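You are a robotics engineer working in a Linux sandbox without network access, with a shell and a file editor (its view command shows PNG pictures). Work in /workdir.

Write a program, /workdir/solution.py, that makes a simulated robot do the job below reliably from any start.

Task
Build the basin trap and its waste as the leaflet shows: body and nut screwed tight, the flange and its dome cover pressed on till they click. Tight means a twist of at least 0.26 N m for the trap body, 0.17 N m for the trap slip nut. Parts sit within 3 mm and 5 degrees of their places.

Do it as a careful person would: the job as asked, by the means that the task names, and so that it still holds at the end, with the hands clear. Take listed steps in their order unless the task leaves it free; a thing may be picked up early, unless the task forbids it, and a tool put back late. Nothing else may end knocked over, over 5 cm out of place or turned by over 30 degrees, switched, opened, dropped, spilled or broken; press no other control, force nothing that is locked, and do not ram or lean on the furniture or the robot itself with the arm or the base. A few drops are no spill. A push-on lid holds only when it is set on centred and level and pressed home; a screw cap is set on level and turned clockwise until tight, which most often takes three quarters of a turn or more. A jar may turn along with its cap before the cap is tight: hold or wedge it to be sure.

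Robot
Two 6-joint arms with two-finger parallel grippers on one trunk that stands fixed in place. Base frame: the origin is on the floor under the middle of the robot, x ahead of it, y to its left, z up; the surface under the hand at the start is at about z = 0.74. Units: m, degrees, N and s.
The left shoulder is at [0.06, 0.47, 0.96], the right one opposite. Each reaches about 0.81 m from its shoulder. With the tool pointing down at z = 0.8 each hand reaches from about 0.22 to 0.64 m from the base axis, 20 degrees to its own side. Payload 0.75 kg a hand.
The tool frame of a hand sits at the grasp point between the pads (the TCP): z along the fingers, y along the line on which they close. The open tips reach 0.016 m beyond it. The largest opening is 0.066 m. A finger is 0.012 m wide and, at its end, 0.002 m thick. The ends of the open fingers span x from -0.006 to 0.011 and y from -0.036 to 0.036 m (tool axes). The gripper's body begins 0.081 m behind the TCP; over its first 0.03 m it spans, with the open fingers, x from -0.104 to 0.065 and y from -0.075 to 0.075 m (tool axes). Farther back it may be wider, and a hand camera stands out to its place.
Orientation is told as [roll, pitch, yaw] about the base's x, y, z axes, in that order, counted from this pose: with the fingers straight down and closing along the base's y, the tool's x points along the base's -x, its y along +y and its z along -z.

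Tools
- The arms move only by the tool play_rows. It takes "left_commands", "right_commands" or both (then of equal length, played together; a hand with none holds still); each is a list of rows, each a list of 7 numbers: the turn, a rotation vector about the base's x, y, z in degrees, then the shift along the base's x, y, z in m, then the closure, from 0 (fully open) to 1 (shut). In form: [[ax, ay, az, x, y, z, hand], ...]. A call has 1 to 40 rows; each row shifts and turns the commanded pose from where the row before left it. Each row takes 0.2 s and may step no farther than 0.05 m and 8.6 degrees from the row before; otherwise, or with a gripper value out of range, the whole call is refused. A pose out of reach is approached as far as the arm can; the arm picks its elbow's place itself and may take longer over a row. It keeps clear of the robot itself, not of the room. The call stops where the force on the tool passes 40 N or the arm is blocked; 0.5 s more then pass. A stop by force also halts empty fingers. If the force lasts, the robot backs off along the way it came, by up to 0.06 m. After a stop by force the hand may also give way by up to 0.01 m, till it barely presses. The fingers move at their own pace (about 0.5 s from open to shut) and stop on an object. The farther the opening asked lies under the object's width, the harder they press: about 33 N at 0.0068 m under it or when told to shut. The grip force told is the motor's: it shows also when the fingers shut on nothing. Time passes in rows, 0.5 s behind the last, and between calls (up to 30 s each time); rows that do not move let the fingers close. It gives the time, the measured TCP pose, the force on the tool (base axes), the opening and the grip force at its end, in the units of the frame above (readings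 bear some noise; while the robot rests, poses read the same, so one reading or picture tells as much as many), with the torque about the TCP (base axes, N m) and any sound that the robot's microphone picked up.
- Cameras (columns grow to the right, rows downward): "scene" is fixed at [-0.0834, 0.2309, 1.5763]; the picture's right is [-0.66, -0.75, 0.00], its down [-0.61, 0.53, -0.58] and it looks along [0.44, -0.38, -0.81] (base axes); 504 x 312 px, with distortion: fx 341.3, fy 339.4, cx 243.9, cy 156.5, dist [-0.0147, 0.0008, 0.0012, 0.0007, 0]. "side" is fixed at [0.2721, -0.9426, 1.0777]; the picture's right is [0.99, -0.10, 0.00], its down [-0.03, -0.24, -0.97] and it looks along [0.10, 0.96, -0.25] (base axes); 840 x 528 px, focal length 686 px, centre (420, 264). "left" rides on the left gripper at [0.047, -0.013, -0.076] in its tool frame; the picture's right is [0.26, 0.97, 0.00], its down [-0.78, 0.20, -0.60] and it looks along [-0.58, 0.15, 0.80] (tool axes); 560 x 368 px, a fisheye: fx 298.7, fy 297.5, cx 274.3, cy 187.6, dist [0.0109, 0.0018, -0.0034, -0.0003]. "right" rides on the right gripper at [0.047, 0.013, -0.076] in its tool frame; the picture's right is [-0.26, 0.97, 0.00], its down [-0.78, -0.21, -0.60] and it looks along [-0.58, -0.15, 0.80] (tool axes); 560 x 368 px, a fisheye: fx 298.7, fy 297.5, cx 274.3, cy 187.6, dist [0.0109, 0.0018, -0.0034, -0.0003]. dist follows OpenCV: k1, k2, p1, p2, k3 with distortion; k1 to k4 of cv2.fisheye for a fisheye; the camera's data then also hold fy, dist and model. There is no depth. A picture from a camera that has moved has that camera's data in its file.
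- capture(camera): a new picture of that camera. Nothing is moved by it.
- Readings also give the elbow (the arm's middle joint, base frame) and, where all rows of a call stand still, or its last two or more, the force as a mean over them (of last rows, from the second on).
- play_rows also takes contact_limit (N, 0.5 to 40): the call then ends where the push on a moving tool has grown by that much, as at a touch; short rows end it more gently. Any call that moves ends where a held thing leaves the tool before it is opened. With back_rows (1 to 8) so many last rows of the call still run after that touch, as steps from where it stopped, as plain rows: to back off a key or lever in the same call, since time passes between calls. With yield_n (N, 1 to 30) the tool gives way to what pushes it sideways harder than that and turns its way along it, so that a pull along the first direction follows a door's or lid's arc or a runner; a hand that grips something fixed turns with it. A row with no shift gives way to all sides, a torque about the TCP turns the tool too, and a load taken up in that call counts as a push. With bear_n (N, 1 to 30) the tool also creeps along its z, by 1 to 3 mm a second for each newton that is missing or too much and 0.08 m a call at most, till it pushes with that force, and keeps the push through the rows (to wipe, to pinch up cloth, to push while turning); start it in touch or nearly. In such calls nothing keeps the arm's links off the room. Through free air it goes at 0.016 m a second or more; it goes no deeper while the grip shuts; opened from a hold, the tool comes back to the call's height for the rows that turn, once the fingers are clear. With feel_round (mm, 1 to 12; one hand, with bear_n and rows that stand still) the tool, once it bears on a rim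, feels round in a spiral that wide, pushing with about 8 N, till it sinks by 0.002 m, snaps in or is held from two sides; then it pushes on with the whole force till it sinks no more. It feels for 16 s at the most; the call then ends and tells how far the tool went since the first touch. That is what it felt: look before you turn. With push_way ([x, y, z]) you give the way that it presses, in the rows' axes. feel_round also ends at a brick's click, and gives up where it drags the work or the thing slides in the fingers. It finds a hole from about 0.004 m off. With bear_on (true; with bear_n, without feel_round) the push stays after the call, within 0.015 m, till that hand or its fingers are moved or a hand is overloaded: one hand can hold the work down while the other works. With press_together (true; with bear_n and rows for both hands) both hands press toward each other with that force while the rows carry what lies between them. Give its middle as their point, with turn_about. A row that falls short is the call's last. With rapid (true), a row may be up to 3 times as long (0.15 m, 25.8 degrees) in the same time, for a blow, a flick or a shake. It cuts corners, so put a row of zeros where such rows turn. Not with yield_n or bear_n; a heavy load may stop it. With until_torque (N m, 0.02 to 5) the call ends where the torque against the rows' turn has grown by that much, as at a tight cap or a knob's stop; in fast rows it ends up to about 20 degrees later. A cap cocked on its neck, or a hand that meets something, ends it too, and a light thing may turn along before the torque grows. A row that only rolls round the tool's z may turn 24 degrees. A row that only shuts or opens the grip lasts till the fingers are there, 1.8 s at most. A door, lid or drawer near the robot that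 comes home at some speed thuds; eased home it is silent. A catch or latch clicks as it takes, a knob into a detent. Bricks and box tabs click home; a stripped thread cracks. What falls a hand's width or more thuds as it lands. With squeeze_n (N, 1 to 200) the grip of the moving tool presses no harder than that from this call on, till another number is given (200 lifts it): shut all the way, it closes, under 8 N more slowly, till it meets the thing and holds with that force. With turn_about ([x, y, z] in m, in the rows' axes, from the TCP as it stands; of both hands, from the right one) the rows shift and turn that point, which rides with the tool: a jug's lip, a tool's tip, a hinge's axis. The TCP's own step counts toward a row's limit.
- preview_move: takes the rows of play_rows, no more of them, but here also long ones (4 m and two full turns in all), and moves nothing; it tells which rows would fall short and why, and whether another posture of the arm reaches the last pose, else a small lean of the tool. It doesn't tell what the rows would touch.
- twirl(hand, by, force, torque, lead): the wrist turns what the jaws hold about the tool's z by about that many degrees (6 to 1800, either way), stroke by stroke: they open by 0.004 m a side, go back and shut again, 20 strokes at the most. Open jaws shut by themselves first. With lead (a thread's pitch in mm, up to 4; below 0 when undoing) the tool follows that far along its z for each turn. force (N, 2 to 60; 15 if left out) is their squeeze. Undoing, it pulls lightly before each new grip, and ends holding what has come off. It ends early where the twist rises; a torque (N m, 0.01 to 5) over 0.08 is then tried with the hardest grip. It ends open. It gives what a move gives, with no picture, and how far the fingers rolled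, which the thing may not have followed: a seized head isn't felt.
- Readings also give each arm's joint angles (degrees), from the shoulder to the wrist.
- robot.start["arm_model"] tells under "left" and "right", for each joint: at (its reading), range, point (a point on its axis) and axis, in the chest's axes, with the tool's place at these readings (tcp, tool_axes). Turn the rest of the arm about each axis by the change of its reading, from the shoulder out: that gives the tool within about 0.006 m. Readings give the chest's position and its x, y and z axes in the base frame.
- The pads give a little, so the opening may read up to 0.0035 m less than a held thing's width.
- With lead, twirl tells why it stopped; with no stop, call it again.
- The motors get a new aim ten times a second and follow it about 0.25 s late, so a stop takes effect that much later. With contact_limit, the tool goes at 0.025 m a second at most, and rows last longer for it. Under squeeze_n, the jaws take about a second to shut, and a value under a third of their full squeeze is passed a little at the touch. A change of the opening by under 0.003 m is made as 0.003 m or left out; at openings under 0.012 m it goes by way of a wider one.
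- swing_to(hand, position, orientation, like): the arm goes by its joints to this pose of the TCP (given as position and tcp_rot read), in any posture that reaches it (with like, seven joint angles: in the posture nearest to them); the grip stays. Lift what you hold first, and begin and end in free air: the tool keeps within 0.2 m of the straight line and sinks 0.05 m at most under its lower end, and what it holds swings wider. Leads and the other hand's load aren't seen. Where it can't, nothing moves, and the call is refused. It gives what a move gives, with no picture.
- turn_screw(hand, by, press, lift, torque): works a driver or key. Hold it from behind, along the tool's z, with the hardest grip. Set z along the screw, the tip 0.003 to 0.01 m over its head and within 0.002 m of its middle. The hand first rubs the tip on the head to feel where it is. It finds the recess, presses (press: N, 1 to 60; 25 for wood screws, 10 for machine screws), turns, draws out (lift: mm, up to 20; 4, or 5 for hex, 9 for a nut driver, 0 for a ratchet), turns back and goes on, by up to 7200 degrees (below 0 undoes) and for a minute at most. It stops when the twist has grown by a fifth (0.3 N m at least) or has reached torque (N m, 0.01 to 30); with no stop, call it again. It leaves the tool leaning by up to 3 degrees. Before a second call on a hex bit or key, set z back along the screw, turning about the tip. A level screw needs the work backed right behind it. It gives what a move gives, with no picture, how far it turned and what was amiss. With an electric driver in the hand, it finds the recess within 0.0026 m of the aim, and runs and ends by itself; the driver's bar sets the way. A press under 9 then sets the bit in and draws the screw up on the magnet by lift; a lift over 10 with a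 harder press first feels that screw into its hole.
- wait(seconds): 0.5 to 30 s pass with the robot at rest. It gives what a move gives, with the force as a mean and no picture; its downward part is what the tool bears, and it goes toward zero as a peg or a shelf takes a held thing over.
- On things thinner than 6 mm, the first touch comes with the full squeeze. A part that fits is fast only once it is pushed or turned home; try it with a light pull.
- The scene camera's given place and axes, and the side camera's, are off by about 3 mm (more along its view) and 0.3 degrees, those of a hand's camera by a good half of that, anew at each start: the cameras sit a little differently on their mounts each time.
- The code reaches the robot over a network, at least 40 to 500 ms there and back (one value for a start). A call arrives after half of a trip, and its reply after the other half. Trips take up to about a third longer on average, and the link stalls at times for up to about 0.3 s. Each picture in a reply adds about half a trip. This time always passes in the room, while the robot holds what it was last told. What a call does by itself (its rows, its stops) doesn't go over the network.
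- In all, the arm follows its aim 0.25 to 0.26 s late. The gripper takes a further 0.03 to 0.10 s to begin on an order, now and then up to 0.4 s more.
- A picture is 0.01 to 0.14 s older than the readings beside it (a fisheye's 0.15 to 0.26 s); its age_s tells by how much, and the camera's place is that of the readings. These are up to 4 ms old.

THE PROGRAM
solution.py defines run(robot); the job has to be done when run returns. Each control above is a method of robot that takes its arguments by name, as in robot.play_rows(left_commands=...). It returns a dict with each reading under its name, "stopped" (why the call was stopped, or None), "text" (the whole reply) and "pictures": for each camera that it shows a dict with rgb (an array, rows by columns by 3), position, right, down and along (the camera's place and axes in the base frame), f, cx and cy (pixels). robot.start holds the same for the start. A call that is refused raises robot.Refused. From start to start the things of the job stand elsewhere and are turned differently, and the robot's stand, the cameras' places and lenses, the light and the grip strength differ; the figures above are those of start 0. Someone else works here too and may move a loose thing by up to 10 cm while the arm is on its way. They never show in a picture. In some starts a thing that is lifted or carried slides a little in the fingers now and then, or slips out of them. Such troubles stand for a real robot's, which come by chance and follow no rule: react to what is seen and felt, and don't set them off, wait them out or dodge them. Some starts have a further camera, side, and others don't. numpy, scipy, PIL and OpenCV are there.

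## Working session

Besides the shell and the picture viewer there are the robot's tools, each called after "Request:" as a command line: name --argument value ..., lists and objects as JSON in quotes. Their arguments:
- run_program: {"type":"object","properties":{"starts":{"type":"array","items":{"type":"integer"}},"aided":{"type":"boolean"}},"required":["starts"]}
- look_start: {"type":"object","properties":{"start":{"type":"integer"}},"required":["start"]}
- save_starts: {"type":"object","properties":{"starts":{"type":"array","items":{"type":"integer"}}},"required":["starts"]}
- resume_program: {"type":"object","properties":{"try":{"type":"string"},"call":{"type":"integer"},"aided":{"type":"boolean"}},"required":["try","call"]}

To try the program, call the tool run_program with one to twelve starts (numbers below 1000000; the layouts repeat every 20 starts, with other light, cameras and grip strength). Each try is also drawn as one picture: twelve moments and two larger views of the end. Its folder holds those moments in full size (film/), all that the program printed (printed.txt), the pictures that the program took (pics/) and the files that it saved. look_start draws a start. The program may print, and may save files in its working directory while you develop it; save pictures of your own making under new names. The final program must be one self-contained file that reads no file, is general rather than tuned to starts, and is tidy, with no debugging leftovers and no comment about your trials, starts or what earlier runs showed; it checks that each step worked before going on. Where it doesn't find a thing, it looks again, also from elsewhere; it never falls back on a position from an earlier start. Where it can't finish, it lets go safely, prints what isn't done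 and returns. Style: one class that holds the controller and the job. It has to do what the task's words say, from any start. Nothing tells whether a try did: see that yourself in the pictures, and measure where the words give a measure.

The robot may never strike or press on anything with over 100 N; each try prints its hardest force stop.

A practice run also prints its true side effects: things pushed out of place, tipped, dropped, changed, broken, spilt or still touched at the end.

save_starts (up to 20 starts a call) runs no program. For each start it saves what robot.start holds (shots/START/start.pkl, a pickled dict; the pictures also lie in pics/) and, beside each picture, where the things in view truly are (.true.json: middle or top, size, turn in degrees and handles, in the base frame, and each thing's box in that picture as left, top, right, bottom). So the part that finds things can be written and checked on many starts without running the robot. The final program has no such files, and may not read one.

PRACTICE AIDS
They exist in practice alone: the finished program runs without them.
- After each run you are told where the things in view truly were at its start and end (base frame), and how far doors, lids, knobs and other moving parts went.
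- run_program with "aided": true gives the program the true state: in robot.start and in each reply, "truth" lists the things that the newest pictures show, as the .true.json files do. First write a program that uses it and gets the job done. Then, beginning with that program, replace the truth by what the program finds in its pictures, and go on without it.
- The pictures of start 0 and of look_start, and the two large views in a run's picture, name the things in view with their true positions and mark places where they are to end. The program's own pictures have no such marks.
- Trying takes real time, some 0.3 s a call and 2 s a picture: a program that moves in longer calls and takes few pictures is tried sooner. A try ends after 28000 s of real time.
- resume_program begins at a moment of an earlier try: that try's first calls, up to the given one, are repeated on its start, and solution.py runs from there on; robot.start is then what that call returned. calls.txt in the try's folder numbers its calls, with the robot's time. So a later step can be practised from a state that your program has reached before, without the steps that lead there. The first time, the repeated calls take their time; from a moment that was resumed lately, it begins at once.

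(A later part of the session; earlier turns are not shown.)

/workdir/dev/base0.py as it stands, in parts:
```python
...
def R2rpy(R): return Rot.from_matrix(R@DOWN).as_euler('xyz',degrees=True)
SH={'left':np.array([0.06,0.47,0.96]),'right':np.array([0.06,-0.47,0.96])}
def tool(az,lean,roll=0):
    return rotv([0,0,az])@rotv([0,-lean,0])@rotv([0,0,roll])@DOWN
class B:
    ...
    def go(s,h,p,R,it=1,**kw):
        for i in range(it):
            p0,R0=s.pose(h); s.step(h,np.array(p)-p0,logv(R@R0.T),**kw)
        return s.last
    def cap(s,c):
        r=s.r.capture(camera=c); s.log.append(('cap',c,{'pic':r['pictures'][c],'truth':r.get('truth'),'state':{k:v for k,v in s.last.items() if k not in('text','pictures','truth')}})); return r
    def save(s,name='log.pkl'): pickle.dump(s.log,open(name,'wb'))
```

```bash
cd /workdir; ls runs/004_start0; python3 - <<'E'
import pickle,numpy as np,glob
np.set_printoptions(precision=1,suppress=True,linewidth=200)
L=pickle.load(open(glob.glob('runs/004_start0/**/log.pkl',recursive=True)[0],'rb'))
c=np.zeros(6)
for i,(k,a,r) in enumerate(L[1:]):
    if k=='rows' and i>0: c+=np.sum(a[1],0)[:6]
    if i<50 and i%2==0 or i>=50 and i%3==0 or i>190: print(i,c[3:]*1000,c[:3],(np.array(r['right_position'])-[0.33,-0.1,0.92])*1000,r['right_tcp_rot'],r['right_joint angles'],r['right_ft_force'],r['right_torque'])
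E
```

```text
calls.txt
film
film.png
log.pkl
pics
printed.txt
solution.py
0 [0. 0. 0.] [0. 0. 0.] [-2.3 -7.4  0.9] [0.5, 0.7, 49.7] [53.3, 22.2, 0.0, 86.2, 0.5, 72.3, 3.5] [-2.5, -5.0, -0.7] [-0.14, 0.07, -0.01]
2 [2. 0. 0.] [0. 0. 0.] [-1.  -5.1 -0.2] [0.5, 0.4, 49.9] [53.4, 22.5, 0.0, 85.9, 0.5, 72.0, 3.3] [-2.6, -3.7, 0.6] [-0.1, 0.1, 0.0]
4 [4. 0. 0.] [0. 0. 0.] [-0.7 -4.7  0. ] [0.5, 0.3, 49.9] [53.4, 22.5, 0.0, 85.8, 0.5, 72.0, 3.3] [-3.3, -4.2, 0.2] [-0.02, 0.05, 0.03]
6 [6. 0. 0.] [0. 0. 0.] [ 1.  -4.1 -0.5] [0.5, 0.2, 49.9] [53.3, 22.8, 0.0, 85.5, 0.5, 71.9, 3.2] [-4.6, -5.0, -0.8] [0.01, 0.07, -0.05]
8 [8. 0. 0.] [0. 0. 0.] [ 3.3 -4.  -0.6] [0.5, 0.1, 49.9] [53.0, 23.0, 0.0, 85.2, 0.5, 71.9, 2.9] [-3.5, -5.8, -0.3] [0.03, 0.03, -0.03]
10 [10.  0.  0.] [0. 0. 0.] [ 5.5 -3.9 -1. ] [0.5, 0.0, 49.9] [52.9, 23.3, 0.0, 84.9, 0.5, 72.0, 2.7] [-3.0, -5.2, -0.8] [0.07, -0.05, -0.03]
12 [8. 0. 0.] [0. 0. 0.] [ 5.7 -3.7 -0.8] [0.4, 0.0, 49.9] [52.8, 23.3, 0.0, 84.8, 0.5, 72.0, 2.7] [-1.6, -1.8, -0.1] [0.02, 0.04, -0.03]
14 [6. 0. 0.] [0. 0. 0.] [ 5.7 -3.6 -0.9] [0.4, 0.0, 49.9] [52.9, 23.3, 0.0, 84.8, 0.5, 72.0, 2.7] [-0.2, -1.3, 0.2] [-0.06, 0.03, 0.02]
16 [4. 0. 0.] [0. 0. 0.] [ 4.3 -2.8 -0.9] [0.4, 0.1, 49.9] [53.0, 23.3, 0.0, 84.8, 0.5, 72.0, 3.0] [0.9, 1.0, 1.8] [-0.02, 0.05, 0.0]
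18 [2. 0. 0.] [0. 0. 0.] [ 2.6 -3.  -2.5] [0.4, 0.3, 49.9] [53.2, 23.3, 0.0, 85.1, 0.5, 72.0, 3.2] [2.4, 3.1, 1.0] [-0.06, 0.12, 0.0]
20 [0. 0. 0.] [0. 0. 0.] [-1.1 -2.4 -3.9] [0.4, 0.6, 49.9] [53.6, 23.3, 0.0, 85.4, 0.5, 71.9, 3.5] [3.3, 4.1, 0.5] [-0.11, 0.09, -0.03]
22 [-2.  0.  0.] [0. 0. 0.] [-3.2 -3.1 -6.5] [0.4, 0.9, 49.9] [53.8, 23.3, 0.0, 85.9, 0.5, 71.7, 3.7] [2.8, 4.4, 0.8] [-0.08, 0.07, 0.0]
24 [-4.  0.  0.] [0. 0. 0.] [-4.6 -3.4 -7.8] [0.4, 0.9, 49.9] [53.9, 23.3, 0.0, 86.2, 0.5, 71.5, 3.9] [2.0, 3.0, 0.5] [-0.11, 0.06, 0.0]
26 [-6.  0.  0.] [0. 0. 0.] [-6.4 -3.  -8.7] [0.3, 1.1, 49.9] [54.1, 23.2, 0.0, 86.5, 0.4, 71.4, 4.1] [3.5, 3.6, 1.4] [-0.1, 0.06, 0.0]
28 [-8.  0.  0.] [0. 0. 0.] [ -8.7  -2.8 -10.1] [0.3, 1.2, 49.9] [54.4, 23.2, 0.0, 86.8, 0.4, 71.3, 4.3] [2.0, 3.5, 0.3] [-0.1, 0.11, 0.0]
30 [-10.   0.   0.] [0. 0. 0.] [-11.   -3.3 -11.2] [0.3, 1.5, 49.9] [54.6, 23.2, 0.0, 87.1, 0.4, 71.2, 4.5] [3.8, 5.4, 0.3] [-0.11, 0.06, -0.02]
32 [-8.  0.  0.] [0. 0. 0.] [-11.5  -3.4 -11.3] [0.3, 1.5, 49.9] [54.6, 23.1, 0.0, 87.2, 0.4, 71.2, 4.5] [1.4, 2.0, -1.2] [-0.06, 0.05, 0.0]
34 [-6.  0.  0.] [0. 0. 0.] [-11.2  -3.3 -10.9] [0.3, 1.4, 49.9] [54.6, 23.1, 0.0, 87.2, 0.4, 71.2, 4.5] [0.1, 0.4, -1.0] [0.03, 0.02, 0.03]
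36 [-4.  0.  0.] [0. 0. 0.] [ -9.2  -4.2 -10.4] [0.3, 1.3, 49.9] [54.3, 23.0, 0.0, 87.1, 0.4, 71.2, 4.2] [-1.2, -2.2, -1.7] [0.1, -0.06, 0.02]
38 [-2.  0.  0.] [0. 0. 0.] [-7.1 -4.6 -9.1] [0.3, 1.1, 49.9] [54.1, 23.0, 0.0, 86.9, 0.4, 71.2, 4.0] [-1.4, -2.7, -1.9] [0.07, -0.03, -0.01]
40 [0. 0. 0.] [0. 0. 0.] [-4.8 -3.6 -7. ] [0.3, 0.8, 49.9] [53.9, 23.0, 0.0, 86.5, 0.4, 71.3, 3.8] [-1.9, -3.7, -2.2] [0.14, -0.07, -0.02]
42 [0. 2. 0.] [0. 0. 0.] [-3.1 -1.6 -3.7] [0.4, 0.3, 49.9] [53.9, 23.0, 0.0, 85.8, 0.4, 71.6, 3.8] [-3.2, -4.2, -1.4] [0.08, -0.08, 0.02]
44 [0. 4. 0.] [0. 0. 0.] [-2.3 -0.5 -1.9] [0.4, 0.1, 49.9] [53.9, 23.0, 0.0, 85.4, 0.4, 71.7, 3.8] [-3.3, -5.0, -0.8] [0.09, -0.09, -0.02]
46 [0. 6. 0.] [0. 0. 0.] [-1.6  1.  -1. ] [0.4, -0.1, 49.9] [54.0, 23.2, 0.0, 85.1, 0.4, 71.8, 3.9] [-3.8, -5.1, -0.5] [0.12, -0.07, 0.0]
48 [0. 8. 0.] [0. 0. 0.] [-1.3  3.4  0.1] [0.4, -0.1, 49.9] [54.1, 23.5, 0.0, 84.2, 0.4, 72.2, 4.0] [-3.1, -5.2, -0.7] [0.1, -0.11, 0.02]
51 [0. 9. 0.] [0. 0. 0.] [-2.5  6.4  0. ] [0.4, 0.0, 49.9] [54.4, 23.8, 0.0, 83.8, 0.4, 72.4, 4.3] [-1.7, -3.6, -0.6] [0.08, 0.01, -0.03]
54 [0. 6. 0.] [0. 0. 0.] [-2.5  6.3 -0.3] [0.4, 0.0, 49.9] [54.4, 23.8, 0.0, 83.8, 0.4, 72.4, 4.3] [0.8, 2.4, 0.7] [-0.08, 0.07, -0.03]
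57 [0. 3. 0.] [0. 0. 0.] [-2.1  1.8 -4.5] [0.3, 0.6, 49.9] [54.0, 23.8, 0.0, 84.6, 0.4, 72.1, 3.9] [2.5, 2.9, 1.3] [-0.15, 0.09, -0.01]
60 [0. 0. 0.] [0. 0. 0.] [-2.6 -1.6 -8.1] [0.3, 1.0, 49.9] [53.8, 23.8, 0.0, 85.5, 0.4, 71.8, 3.7] [2.6, 4.9, -0.8] [-0.07, 0.05, 0.01]
63 [ 0. -3.  0.] [0. 0. 0.] [ -2.   -4.3 -10.5] [0.3, 1.3, 49.9] [53.6, 23.7, 0.0, 86.0, 0.4, 71.5, 3.5] [3.7, 5.3, 0.0] [-0.08, 0.06, 0.04]
66 [ 0. -6.  0.] [0. 0. 0.] [ -3.   -7.3 -12.7] [0.3, 1.6, 50.0] [53.5, 23.6, 0.0, 86.7, 0.4, 71.4, 3.3] [4.3, 5.9, 0.0] [-0.09, 0.07, 0.03]
69 [ 0. -9.  0.] [0. 0. 0.] [ -3.  -10.8 -11.8] [0.3, 1.6, 49.9] [53.2, 23.0, 0.0, 87.4, 0.4, 71.1, 3.1] [3.5, 4.7, -0.8] [-0.08, 0.05, 0.03]
72 [ 0. -8.  0.] [0. 0. 0.] [ -2.6 -11.6 -11.5] [0.3, 1.6, 49.9] [53.1, 22.9, 0.0, 87.7, 0.4, 71.0, 3.0] [0.8, 2.4, -1.2] [-0.03, 0.01, 0.02]
75 [ 0. -5.  0.] [0. 0. 0.] [ -3.5 -10.7 -10.9] [0.3, 1.4, 49.9] [53.3, 22.8, 0.0, 87.6, 0.4, 71.0, 3.2] [-0.6, 0.1, -2.2] [0.05, -0.01, 0.05]
78 [ 0. -2.  0.] [0. 0. 0.] [-2.7 -7.5 -7.9] [0.3, 0.9, 49.9] [53.4, 22.8, 0.0, 87.0, 0.4, 71.1, 3.3] [-2.0, -4.1, -2.9] [0.14, -0.08, -0.01]
81 [0. 0. 1.] [0. 0. 0.] [-2.2 -4.6 -4.1] [0.3, 0.5, 49.9] [53.6, 22.8, 0.0, 86.2, 0.4, 71.4, 3.5] [-2.6, -3.8, -0.8] [0.09, -0.09, -0.03]
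84 [0. 0. 4.] [0. 0. 0.] [-1.7 -3.4 -1.6] [0.3, 0.5, 49.9] [53.6, 22.8, 0.0, 85.7, 0.4, 71.9, 3.5] [-1.2, -2.8, -1.8] [0.09, -0.06, 0.05]
87 [0. 0. 7.] [0. 0. 0.] [-2.8 -3.8 -1. ] [0.3, 0.7, 49.9] [53.7, 22.8, 0.0, 85.6, 0.4, 72.3, 3.6] [-0.4, -1.4, -1.3] [0.1, -0.08, -0.02]
90 [ 0.  0. 10.] [0. 0. 0.] [-3.  -4.5  0.5] [0.3, 1.0, 49.9] [53.7, 22.8, 0.0, 85.3, 0.4, 72.9, 3.6] [-2.3, -2.6, -2.1] [0.15, -0.08, -0.02]
93 [0. 0. 7.] [0. 0. 0.] [-2.7 -4.1  1. ] [0.3, 0.9, 49.9] [53.7, 22.8, 0.0, 85.3, 0.4, 72.9, 3.6] [0.2, 0.0, -0.4] [-0.1, 0.11, -0.01]
96 [0. 0. 4.] [0. 0. 0.] [-2.1 -3.3  0.8] [0.3, 0.6, 49.9] [53.7, 22.8, 0.0, 85.3, 0.4, 72.5, 3.6] [1.1, 1.1, 0.2] [-0.12, 0.09, 0.01]
99 [0. 0. 1.] [0. 0. 0.] [-1.7 -2.3  0. ] [0.4, 0.2, 49.9] [53.7, 22.8, 0.0, 85.4, 0.4, 72.1, 3.6] [0.7, 1.1, 0.6] [-0.11, 0.07, 0.02]
102 [ 0.  0. -2.] [0. 0. 0.] [-1.3 -2.1 -1.5] [0.4, 0.0, 49.9] [53.7, 22.8, 0.0, 85.7, 0.4, 71.5, 3.6] [2.0, 1.9, 1.0] [-0.13, 0.1, 0.02]
105 [ 0.  0. -5.] [0. 0. 0.] [-1.  -2.  -2.8] [0.4, -0.2, 49.9] [53.7, 22.8, 0.0, 86.0, 0.4, 71.1, 3.6] [1.1, 1.7, 2.0] [-0.11, 0.07, 0.0]
108 [ 0.  0. -8.] [0. 0. 0.] [-0.9 -1.9 -4.3] [0.4, -0.3, 49.9] [53.7, 22.8, 0.0, 86.2, 0.4, 70.6, 3.6] [0.7, 1.5, 2.0] [-0.12, 0.09, 0.02]
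111 [ 0.  0. -9.] [0. 0. 0.] [-0.5 -1.5 -6.7] [0.4, -0.5, 49.9] [53.7, 23.0, 0.0, 86.5, 0.4, 70.1, 3.6] [0.9, 1.0, 1.7] [-0.04, 0.01, -0.02]
114 [ 0.  0. -6.] [0. 0. 0.] [-1.5 -2.5 -7.3] [0.4, -0.1, 49.9] [53.7, 23.0, 0.0, 86.5, 0.4, 70.3, 3.6] [-0.2, -1.6, -0.1] [0.12, -0.09, 0.03]
117 [ 0.  0. -3.] [0. 0. 0.] [-2.5 -3.9 -7. ] [0.3, 0.4, 49.9] [53.7, 23.0, 0.0, 86.5, 0.4, 70.9, 3.6] [-1.8, -3.0, -1.2] [0.1, -0.08, 0.0]
120 [0. 0. 0.] [0. 0. 0.] [-2.9 -4.1 -6.8] [0.3, 0.6, 49.9] [53.7, 23.0, 0.0, 86.4, 0.4, 71.2, 3.6] [-0.3, -2.4, -0.8] [0.12, -0.09, 0.0]
123 [0. 0. 0.] [1.5 0.  0. ] [-2.3 -1.5 -7.6] [1.1, -0.2, 50.1] [53.6, 23.0, 0.0, 86.7, 1.1, 70.1, 3.0] [2.3, 4.8, 1.1] [-0.17, 0.07, -0.02]
126 [0. 0. 0.] [3. 0. 0.] [ -2.7  -2.4 -12.7] [2.0, -0.5, 50.0] [53.1, 22.9, 0.0, 87.8, 2.2, 68.7, 2.2] [3.5, 5.9, -0.7] [-0.15, 0.09, 0.01]
129 [0. 0. 0.] [1.5 0.  0. ] [ -2.5  -5.1 -12.3] [1.5, 0.0, 50.1] [53.1, 22.9, 0.0, 87.8, 1.6, 69.3, 2.4] [-1.3, -1.8, -1.8] [0.15, -0.05, 0.02]
132 [0. 0. 0.] [0. 0. 0.] [-2.7 -5.2 -6.4] [0.9, 0.6, 49.9] [53.4, 22.8, 0.0, 86.6, 1.0, 71.1, 3.1] [-2.1, -2.9, -1.7] [0.13, -0.06, 0.04]
135 [0. 0. 0.] [-1.5  0.   0. ] [-1.7 -5.1 -0.3] [-0.2, 1.0, 49.7] [53.7, 22.9, 0.0, 85.3, -0.1, 72.8, 4.0] [-3.8, -5.6, -1.3] [0.12, -0.06, -0.03]
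138 [0. 0. 0.] [-3.  0.  0.] [-1.3 -4.7 -0.4] [-1.1, 2.1, 50.0] [54.1, 23.8, 0.0, 83.9, -1.0, 74.6, 4.3] [-3.6, -5.9, -1.0] [0.12, -0.06, -0.02]
141 [0. 0. 0.] [-1.5  0.   0. ] [-1.9 -1.  -2.3] [-0.6, 1.3, 49.9] [54.2, 23.8, 0.0, 84.2, -0.5, 73.3, 4.4] [2.2, 3.2, 2.0] [-0.11, 0.06, -0.03]
144 [0. 0. 0.] [0. 0. 0.] [-2.7 -1.6 -8.2] [0.1, 1.0, 50.1] [54.0, 23.8, 0.0, 85.5, 0.2, 71.8, 3.8] [2.3, 4.6, 2.0] [-0.12, 0.06, 0.0]
147 [0. 0. 0.] [0.  1.5 0. ] [-3.6 -2.5 -7.9] [1.4, 1.5, 50.2] [53.4, 23.8, 0.0, 85.5, 1.5, 72.2, 2.6] [-1.3, -0.7, -2.2] [0.12, -0.16, 0.01]
150 [0. 0. 0.] [0. 3. 0.] [-3.5 -3.7 -3.1] [2.6, 2.2, 50.2] [52.8, 23.8, 0.0, 84.5, 2.8, 73.8, 1.8] [-3.5, -3.8, -1.5] [0.09, -0.14, -0.04]
153 [0. 0. 0.] [0.  1.5 0. ] [-1.2 -3.  -4.1] [2.0, 1.6, 50.1] [52.9, 23.8, 0.0, 84.7, 2.2, 73.1, 2.1] [3.2, 4.0, 0.9] [-0.08, 0.08, 0.02]
156 [0. 0. 0.] [0. 0. 0.] [-1.6 -2.9 -7.9] [0.8, 1.1, 49.9] [53.5, 23.8, 0.0, 85.5, 0.9, 71.9, 3.2] [3.2, 2.5, 0.5] [-0.05, 0.12, 0.0]
159 [0. 0. 0.] [ 0.  -1.5  0. ] [ -2.2  -3.3 -12.6] [-0.5, 0.7, 49.9] [54.0, 23.7, 0.0, 86.5, -0.4, 70.6, 4.2] [4.2, 5.1, 0.5] [-0.1, 0.1, -0.03]
162 [0. 0. 0.] [ 0. -3.  0.] [ -2.2  -3.4 -12.7] [-1.8, -0.3, 50.2] [54.7, 23.2, 0.0, 87.4, -2.0, 69.4, 5.1] [5.5, 5.8, -0.5] [-0.07, 0.08, 0.01]
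165 [0. 0. 0.] [ 0.  -1.5  0. ] [ -4.6  -3.3 -12.1] [-0.7, 0.2, 50.3] [54.4, 23.1, 0.0, 87.4, -0.7, 69.8, 4.3] [-1.4, -0.5, -2.2] [0.11, -0.11, 0.01]
168 [0. 0. 0.] [0. 0. 0.] [-4.2 -4.5 -8.2] [0.0, 0.8, 50.2] [53.9, 23.1, 0.0, 86.6, 0.1, 71.2, 3.7] [-1.6, -2.4, -2.5] [0.14, -0.11, 0.0]
171 [0. 0. 0.] [0.  0.  1.5] [-3.1 -4.  -5.4] [0.5, 0.8, 51.1] [53.7, 23.1, 0.0, 86.1, 0.5, 71.6, 2.4] [-1.1, -2.3, -0.7] [0.09, -0.02, -0.01]
174 [0. 0. 0.] [0. 0. 3.] [-2.9 -3.5 -4.9] [0.6, 0.6, 52.8] [53.6, 23.1, 0.0, 86.0, 0.7, 71.6, 0.6] [-1.9, -2.1, -1.1] [0.03, -0.02, 0.01]
177 [0. 0. 0.] [0.  0.  1.5] [-1.9 -3.5 -4.6] [0.5, 0.6, 51.7] [53.6, 23.1, 0.0, 85.9, 0.5, 71.6, 1.7] [-1.1, -1.5, -1.6] [-0.01, 0.02, 0.0]
180 [0. 0. 0.] [0. 0. 0.] [-2.  -3.3 -4.5] [0.5, 0.5, 50.1] [53.6, 23.1, 0.0, 85.9, 0.5, 71.6, 3.3] [1.5, 0.7, -0.3] [-0.05, 0.06, 0.02]
183 [0. 0. 0.] [ 0.   0.  -1.5] [-1.6 -3.4 -4.5] [0.3, 0.5, 48.5] [53.7, 23.1, 0.0, 85.9, 0.4, 71.6, 5.0] [0.2, 0.1, -0.2] [-0.08, 0.1, 0.0]
186 [0. 0. 0.] [ 0.  0. -3.] [-1.9 -2.8 -4.6] [0.4, 0.4, 47.2] [53.7, 23.1, 0.0, 85.9, 0.5, 71.4, 6.3] [1.5, 2.3, 0.9] [-0.13, 0.13, 0.0]
189 [0. 0. 0.] [ 0.   0.  -1.5] [-1.9 -3.1 -4.8] [0.3, 0.4, 48.0] [53.7, 23.0, 0.0, 86.0, 0.4, 71.4, 5.5] [1.6, 1.7, 0.6] [-0.11, 0.13, -0.03]
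191 [0. 0. 0.] [ 0.   0.  -0.5] [-2.6 -2.7 -5. ] [0.5, 0.4, 49.6] [53.7, 23.0, 0.0, 86.1, 0.6, 71.3, 3.9] [1.1, 2.4, 1.4] [-0.14, 0.07, 0.04]
192 [0. 0. 0.] [0. 0. 0.] [-2.6 -2.8 -5.1] [0.5, 0.4, 49.9] [53.7, 23.0, 0.0, 86.1, 0.6, 71.3, 3.5] [1.6, 2.1, 0.6] [-0.01, 0.06, -0.04]
193 [0. 0. 0.] [0. 0. 0.] [-2.7 -2.9 -5.1] [0.5, 0.4, 50.0] [53.7, 23.0, 0.0, 86.1, 0.6, 71.3, 3.5] [1.8, 1.1, 1.0] [0.0, 0.03, -0.03]
194 [0. 0. 0.] [0. 0. 0.] [-2.7 -3.  -5.2] [0.5, 0.4, 50.0] [53.7, 23.0, 0.0, 86.1, 0.5, 71.3, 3.5] [1.4, 1.5, 0.5] [-0.01, 0.08, -0.04]
195 [0. 0. 0.] [0. 0. 0.] [-2.8 -3.1 -5.2] [0.5, 0.4, 50.0] [53.7, 23.0, 0.0, 86.2, 0.5, 71.3, 3.5] [0.7, 1.5, -0.2] [0.0, 0.03, -0.03]
196 [0. 0. 0.] [0. 0. 0.] [-2.8 -3.1 -5.2] [0.5, 0.4, 50.0] [53.7, 23.0, 0.0, 86.2, 0.5, 71.3, 3.5] [0.6, 1.2, 1.2] [0.02, 0.0, -0.02]
197 [0. 0. 0.] [0. 0. 0.] [-2.9 -3.2 -5.2] [0.5, 0.4, 50.0] [53.7, 23.0, 0.0, 86.2, 0.5, 71.3, 3.5] [0.7, 1.4, 0.7] [0.0, 0.03, -0.01]
198 [0. 0. 0.] [0. 0. 0.] [-2.9 -3.2 -5.2] [0.5, 0.4, 50.0] [53.7, 23.0, 0.0, 86.2, 0.5, 71.3, 3.5] [1.2, -0.5, -0.2] [0.01, 0.04, -0.01]
```

```bash
cd /workdir; cat dev/base0.py > solution.py; cat >> solution.py <<'E'
def run(robot):
    b=B(robot)
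    T={t['name']:t for t in robot.start['truth']}
    bc=np.array(T['teal work board']['centre'])
    for h,o,sg in (('right','left',-1),('left','right',1)):
        b.go(o,[0.25,-sg*0.4,1.05],tool(0,0))
        b.cap('scene'); b.cap('side')
        rng=np.random.default_rng(3)
        n=0
        while n<26:
            p=np.array([rng.uniform(0.25,0.48),bc[1]+sg*rng.uniform(-0.08,0.24),rng.uniform(0.91,1.0)])
            d=p-SH[h]; az=np.degrees(np.arctan2(d[1],d[0]))
            lean=rng.choice([0,0,-10,15,25]); roll=rng.choice([0,0,45,-45,90,-90,140,-140])
            R=tool(az,lean,roll)
            w=p-0.2*R[:,2]-SH[h]
            if np.linalg.norm(w)>0.595: continue
            # look at the board
            c=p+R@np.array([0.047,0,-0.076]); a=R@np.array([-0.4,0,0.9]); hit=c+a*(0.748-c[2])/a[2]
            if abs(hit[0]-bc[0])>0.17 or abs(hit[1]-bc[1])>0.28: continue
            try: b.last=robot.swing_to(hand=h,position=p.tolist(),orientation=R2rpy(R).tolist(),like=[abs(az),15,0,80,0,80,0])
            except robot.Refused as e: print('refused',e); continue
            b.last=robot.wait(seconds=0.5)
            b.cap(h); n+=1
    b.save()
E
```

```text
(no output)
```

Request:
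run_program --starts '[0,1]' --aided true

```text
start 0: the program ran to its end; ended at 202 s after 162 calls; force stops 0; side effects: none; picture: runs/005_start0/film.png
truly, at the start (base frame, m): trap bowl middle [0.298, -0.126, 0.773], turned -74.0 degrees; large trap seal middle [0.319, 0.054, 0.757], turned -91.0 degrees; trap inlet pipe middle [0.5, -0.082, 0.8], turned 155.0 degrees; trap cone washer middle [0.386, 0.153, 0.758], turned -91.0 degrees; trap slip ring middle [0.306, 0.155, 0.756], turned -91.0 degrees; hair catcher basket middle [0.533, 0.115, 0.767], turned -171.0 degrees; trap body middle [0.484, -0.222, 0.789], turned -91.0 degrees; trap slip nut middle [0.294, -0.03, 0.76], turned -161.0 degrees; basin waste flange middle [0.452, -0.327, 0.771], turned -118.0 degrees; waste dome cover middle [0.359, -0.381, 0.747], turned -157.0 degrees; teal work board middle [0.392, -0.072, 0.753], turned -91.0 degrees; basin trap leaflet middle [0.686, -0.196, 0.873], turned -87.0 degrees
truly, at the end (base frame, m): trap bowl middle [0.298, -0.126, 0.773], turned -74.0 degrees; large trap seal middle [0.319, 0.054, 0.757], turned -91.0 degrees; trap inlet pipe middle [0.5, -0.082, 0.8], turned 155.0 degrees; trap cone washer middle [0.386, 0.153, 0.758], turned -91.0 degrees; trap slip ring middle [0.306, 0.155, 0.756], turned -91.0 degrees; hair catcher basket middle [0.533, 0.115, 0.767], turned -171.0 degrees; trap body middle [0.484, -0.222, 0.789], turned -91.0 degrees; trap slip nut middle [0.294, -0.03, 0.76], turned -161.0 degrees; basin waste flange middle [0.452, -0.327, 0.771], turned -118.0 degrees; waste dome cover middle [0.359, -0.381, 0.747], turned -157.0 degrees; teal work board middle [0.392, -0.072, 0.753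], turned -91.0 degrees; basin trap leaflet middle [0.686, -0.196, 0.873], turned -87.0 degrees

start 1: the program ran to its end; ended at 221 s after 162 calls; force stops 0; side effects: none; picture: runs/005_start1/film.png
truly, at the start (base frame, m): trap bowl middle [0.326, 0.047, 0.773], turned -19.0 degrees; large trap seal middle [0.369, 0.145, 0.757], turned -90.0 degrees; trap inlet pipe middle [0.567, 0.005, 0.8], turned -14.0 degrees; trap cone washer middle [0.434, 0.235, 0.758], turned -90.0 degrees; trap slip ring middle [0.354, 0.235, 0.756], turned -90.0 degrees; hair catcher basket middle [0.501, 0.216, 0.767], turned 50.0 degrees; trap body middle [0.491, -0.09, 0.776], turned -16.0 degrees; trap slip nut middle [0.348, -0.146, 0.76], turned 142.0 degrees; basin waste flange middle [0.477, -0.297, 0.764], turned -13.0 degrees; waste dome cover middle [0.333, -0.278, 0.752], turned -24.0 degrees; teal work board middle [0.444, 0.01, 0.753], turned -90.0 degrees; basin trap leaflet middle [0.735, 0.043, 0.873], turned -86.0 degrees
truly, at the end (base frame, m): trap bowl middle [0.326, 0.047, 0.773], turned -19.0 degrees; large trap seal middle [0.369, 0.145, 0.757], turned -90.0 degrees; trap inlet pipe middle [0.567, 0.005, 0.8], turned -14.0 degrees; trap cone washer middle [0.434, 0.235, 0.758], turned -90.0 degrees; trap slip ring middle [0.354, 0.235, 0.756], turned -90.0 degrees; hair catcher basket middle [0.501, 0.216, 0.767], turned 50.0 degrees; trap body middle [0.491, -0.09, 0.776], turned -16.0 degrees; trap slip nut middle [0.348, -0.146, 0.76], turned 142.0 degrees; basin waste flange middle [0.477, -0.297, 0.764], turned -13.0 degrees; waste dome cover middle [0.333, -0.278, 0.752], turned -24.0 degrees; teal work board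 middle [0.444, 0.01, 0.753], turned -90.0 degrees; basin trap leaflet middle [0.735, 0.043, 0.873], turned -86.0 degrees
```

```bash
cd /workdir; cat > dev/cam0.py <<'E'
import numpy as np, cv2, pickle
from scipy.spatial.transform import Rotation as Rot
def camR(pic): return np.stack([pic['right'],pic['down'],pic['along']],1)
def proj(pic,X,R=None,t=None):
    R=camR(pic) if R is None else R; t=pic['position'] if t is None else t
    c=(np.asarray(X)-t)@R
    fy=pic.get('fy',pic['f'])
    if pic.get('model')=='fisheye':
        r=np.hypot(c[...,0],c[...,1])+1e-12; th=np.arctan2(r,c[...,2]); k=pic['dist']; t2=th*th
        s=th*(1+t2*(k[0]+t2*(k[1]+t2*(k[2]+t2*k[3]))))/r
        s=np.where(th<1.4,s,1e3)
        x,y=c[...,0]*s,c[...,1]*s
    else:
        x,y=c[...,0]/c[...,2],c[...,1]/c[...,2]
        if 'dist' in pic:
            k1,k2,p1,p2,k3=pic['dist']; r2=x*x+y*y; f=1+r2*(k1+r2*(k2+r2*k3))
            x,y=x*f+2*p1*x*y+p2*(r2+2*x*x),y*f+p1*(r2+2*y*y)+2*p2*x*y
    return np.stack([x*pic['f']+pic['cx'],y*fy+pic['cy']],-1)
def circ(c,r,n=60):
    a=np.linspace(0,2*np.pi,n); return np.asarray(c)+np.stack([r*np.cos(a),r*np.sin(a),0*a],1)
def draw(im,uv,s,col=(0,0,255)):
    for u,v in uv:
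        if abs(u)<3000 and abs(v)<3000: cv2.circle(im,(int(((u+.5)*s-.5)*8),int(((v+.5)*s-.5)*8)),4,col,-1,cv2.LINE_AA,3)
def sheet(ims,cols):
    ims=list(ims)
    while len(ims)%cols: ims.append(np.zeros_like(ims[0]))
    return np.vstack([np.hstack(ims[i:i+cols]) for i in range(0,len(ims),cols)])
E
python3 - <<'E'
import sys; sys.path.insert(0,'dev')
from cam0 import *
L=pickle.load(open('runs/005_start1/log.pkl','rb'))
caps=[(a,r) for k,a,r in L if k=='cap' and a in('left','right')]
T={t['name']:t for t in caps[0][1]['truth']}
bc=np.array([0.444,0.01,0.748])
s=np.linspace(-1,1,60)
out=np.vstack([np.stack([s*0.16,s*0+sg*0.265,s*0],1) for sg in(1,-1)]+[np.stack([s*0+sg*0.16,s*0.265,s*0],1) for sg in(1,-1)])+bc
ims=[]
for i,(h,r) in enumerate(caps):
    if i%26>=6: continue
    p=r['pic']; im=np.ascontiguousarray(p['rgb'][...,::-1]).copy()
    draw(im,proj(p,out),1)
    for c,rr in (([0.434,0.235,0.762],0.0205),([0.354,0.235,0.758],0.0205),([0.326,0.047,0.798],0.024),([0.348,-0.146,0.772],0.025)): draw(im,proj(p,circ(c,rr,30)),1,(255,0,255))
    cv2.putText(im,f'{i} {h}',(5,20),0,0.6,(0,255,255),2)
    ims.append(im)
cv2.imwrite('v/a.png',sheet(ims,3))
E
```

```text
(no output)
```

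View /workdir/v/a.png

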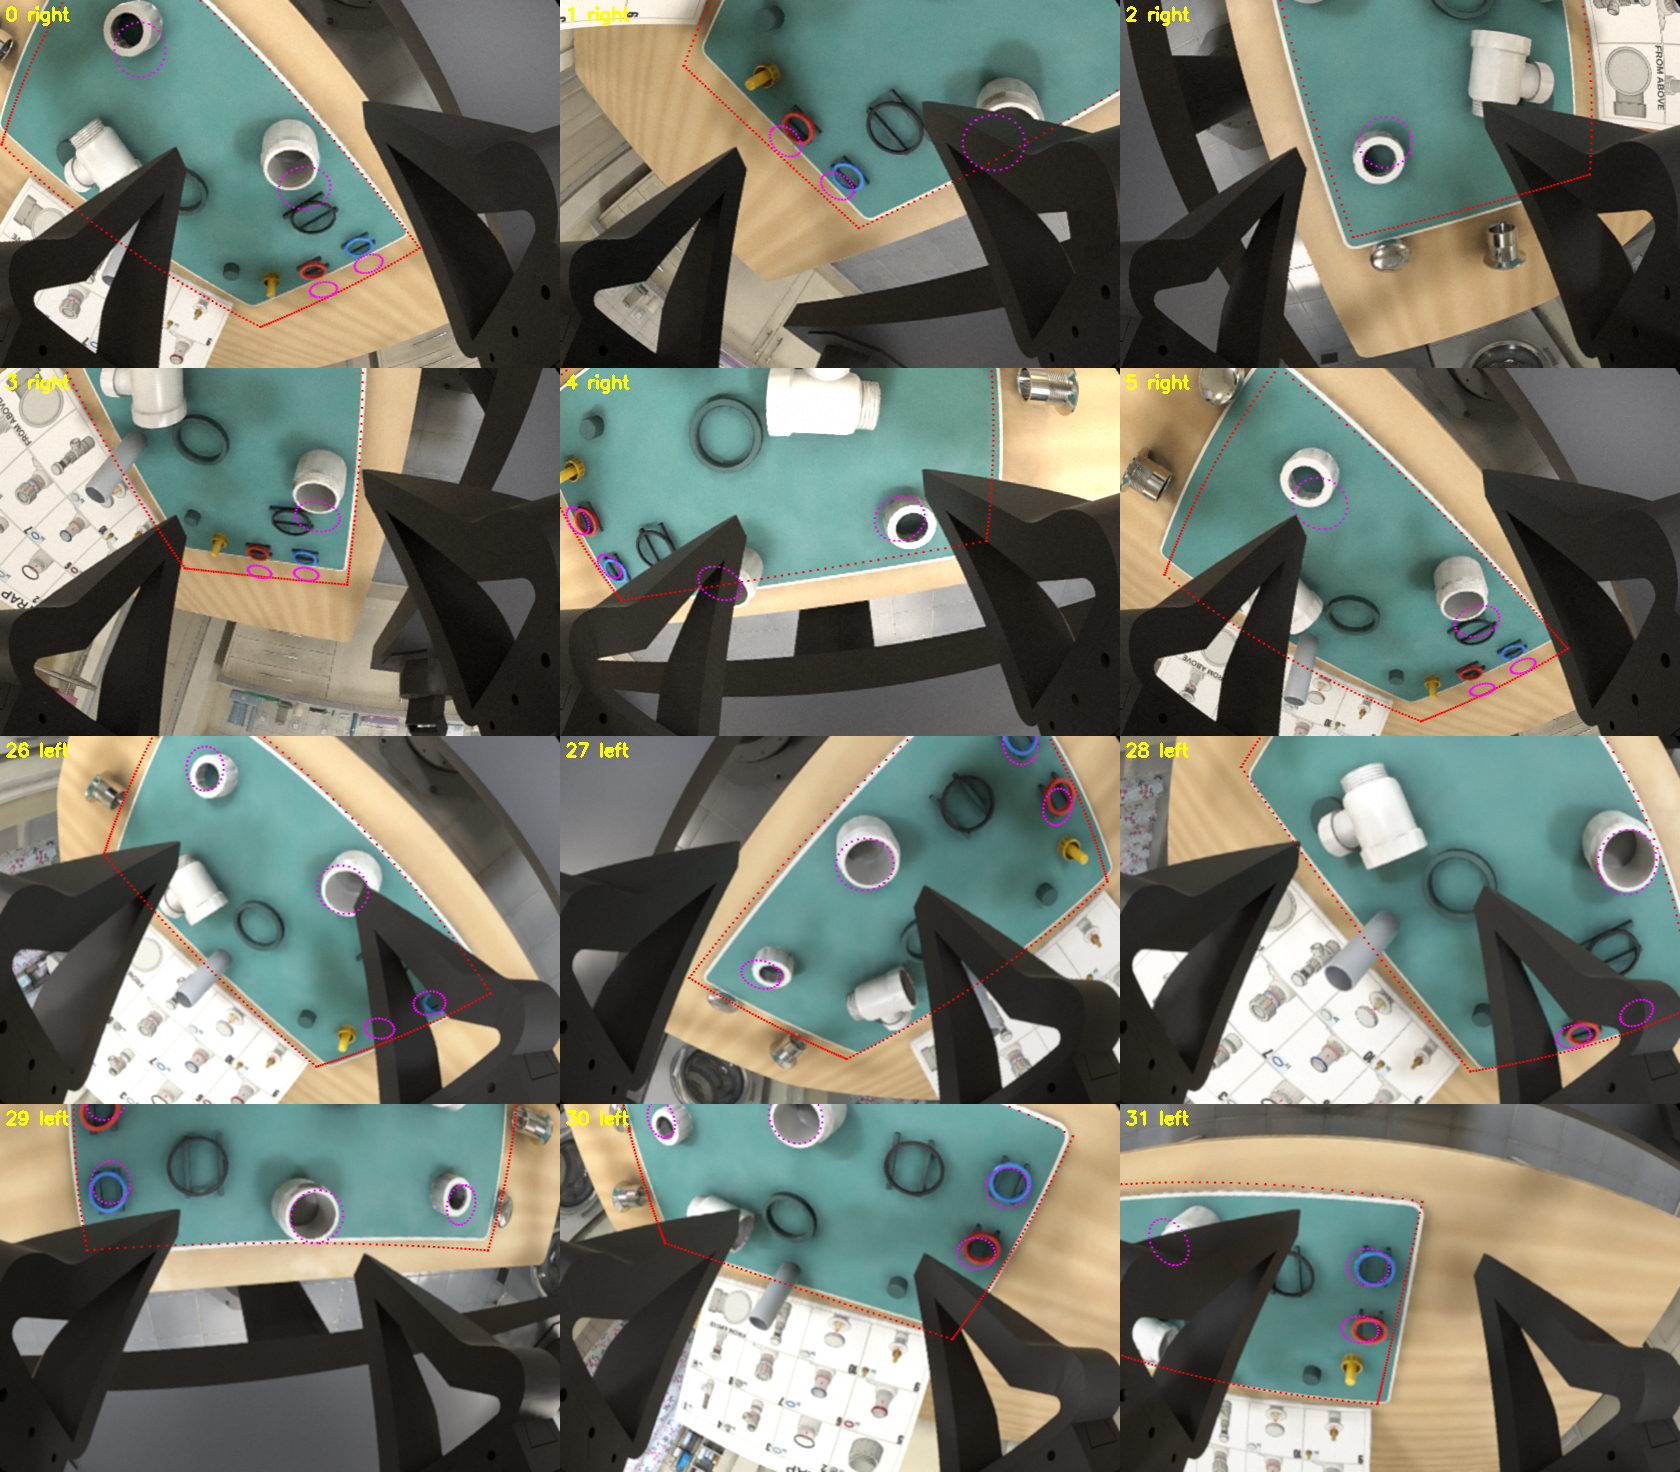

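```bash
cd /workdir; python3 - <<'E'
import sys; sys.path.insert(0,'dev')
from cam0 import *
L=pickle.load(open('runs/005_start1/log.pkl','rb'))
caps=[(a,r) for k,a,r in L if k=='cap' and a in('left','right')]
def crop(i,x,y,w=200,h=150,s=4): return cv2.resize(caps[i][1]['pic']['rgb'][y:y+h,x:x+w,::-1],None,fx=s,fy=s,interpolation=cv2.INTER_CUBIC)
cv2.imwrite('v/a.png',sheet([crop(4,120,0),crop(30,300,10),crop(28,180,10),crop(2,240,150),crop(27,260,20),crop(2,260,20)],2))
E
```

```text
(no output)
```

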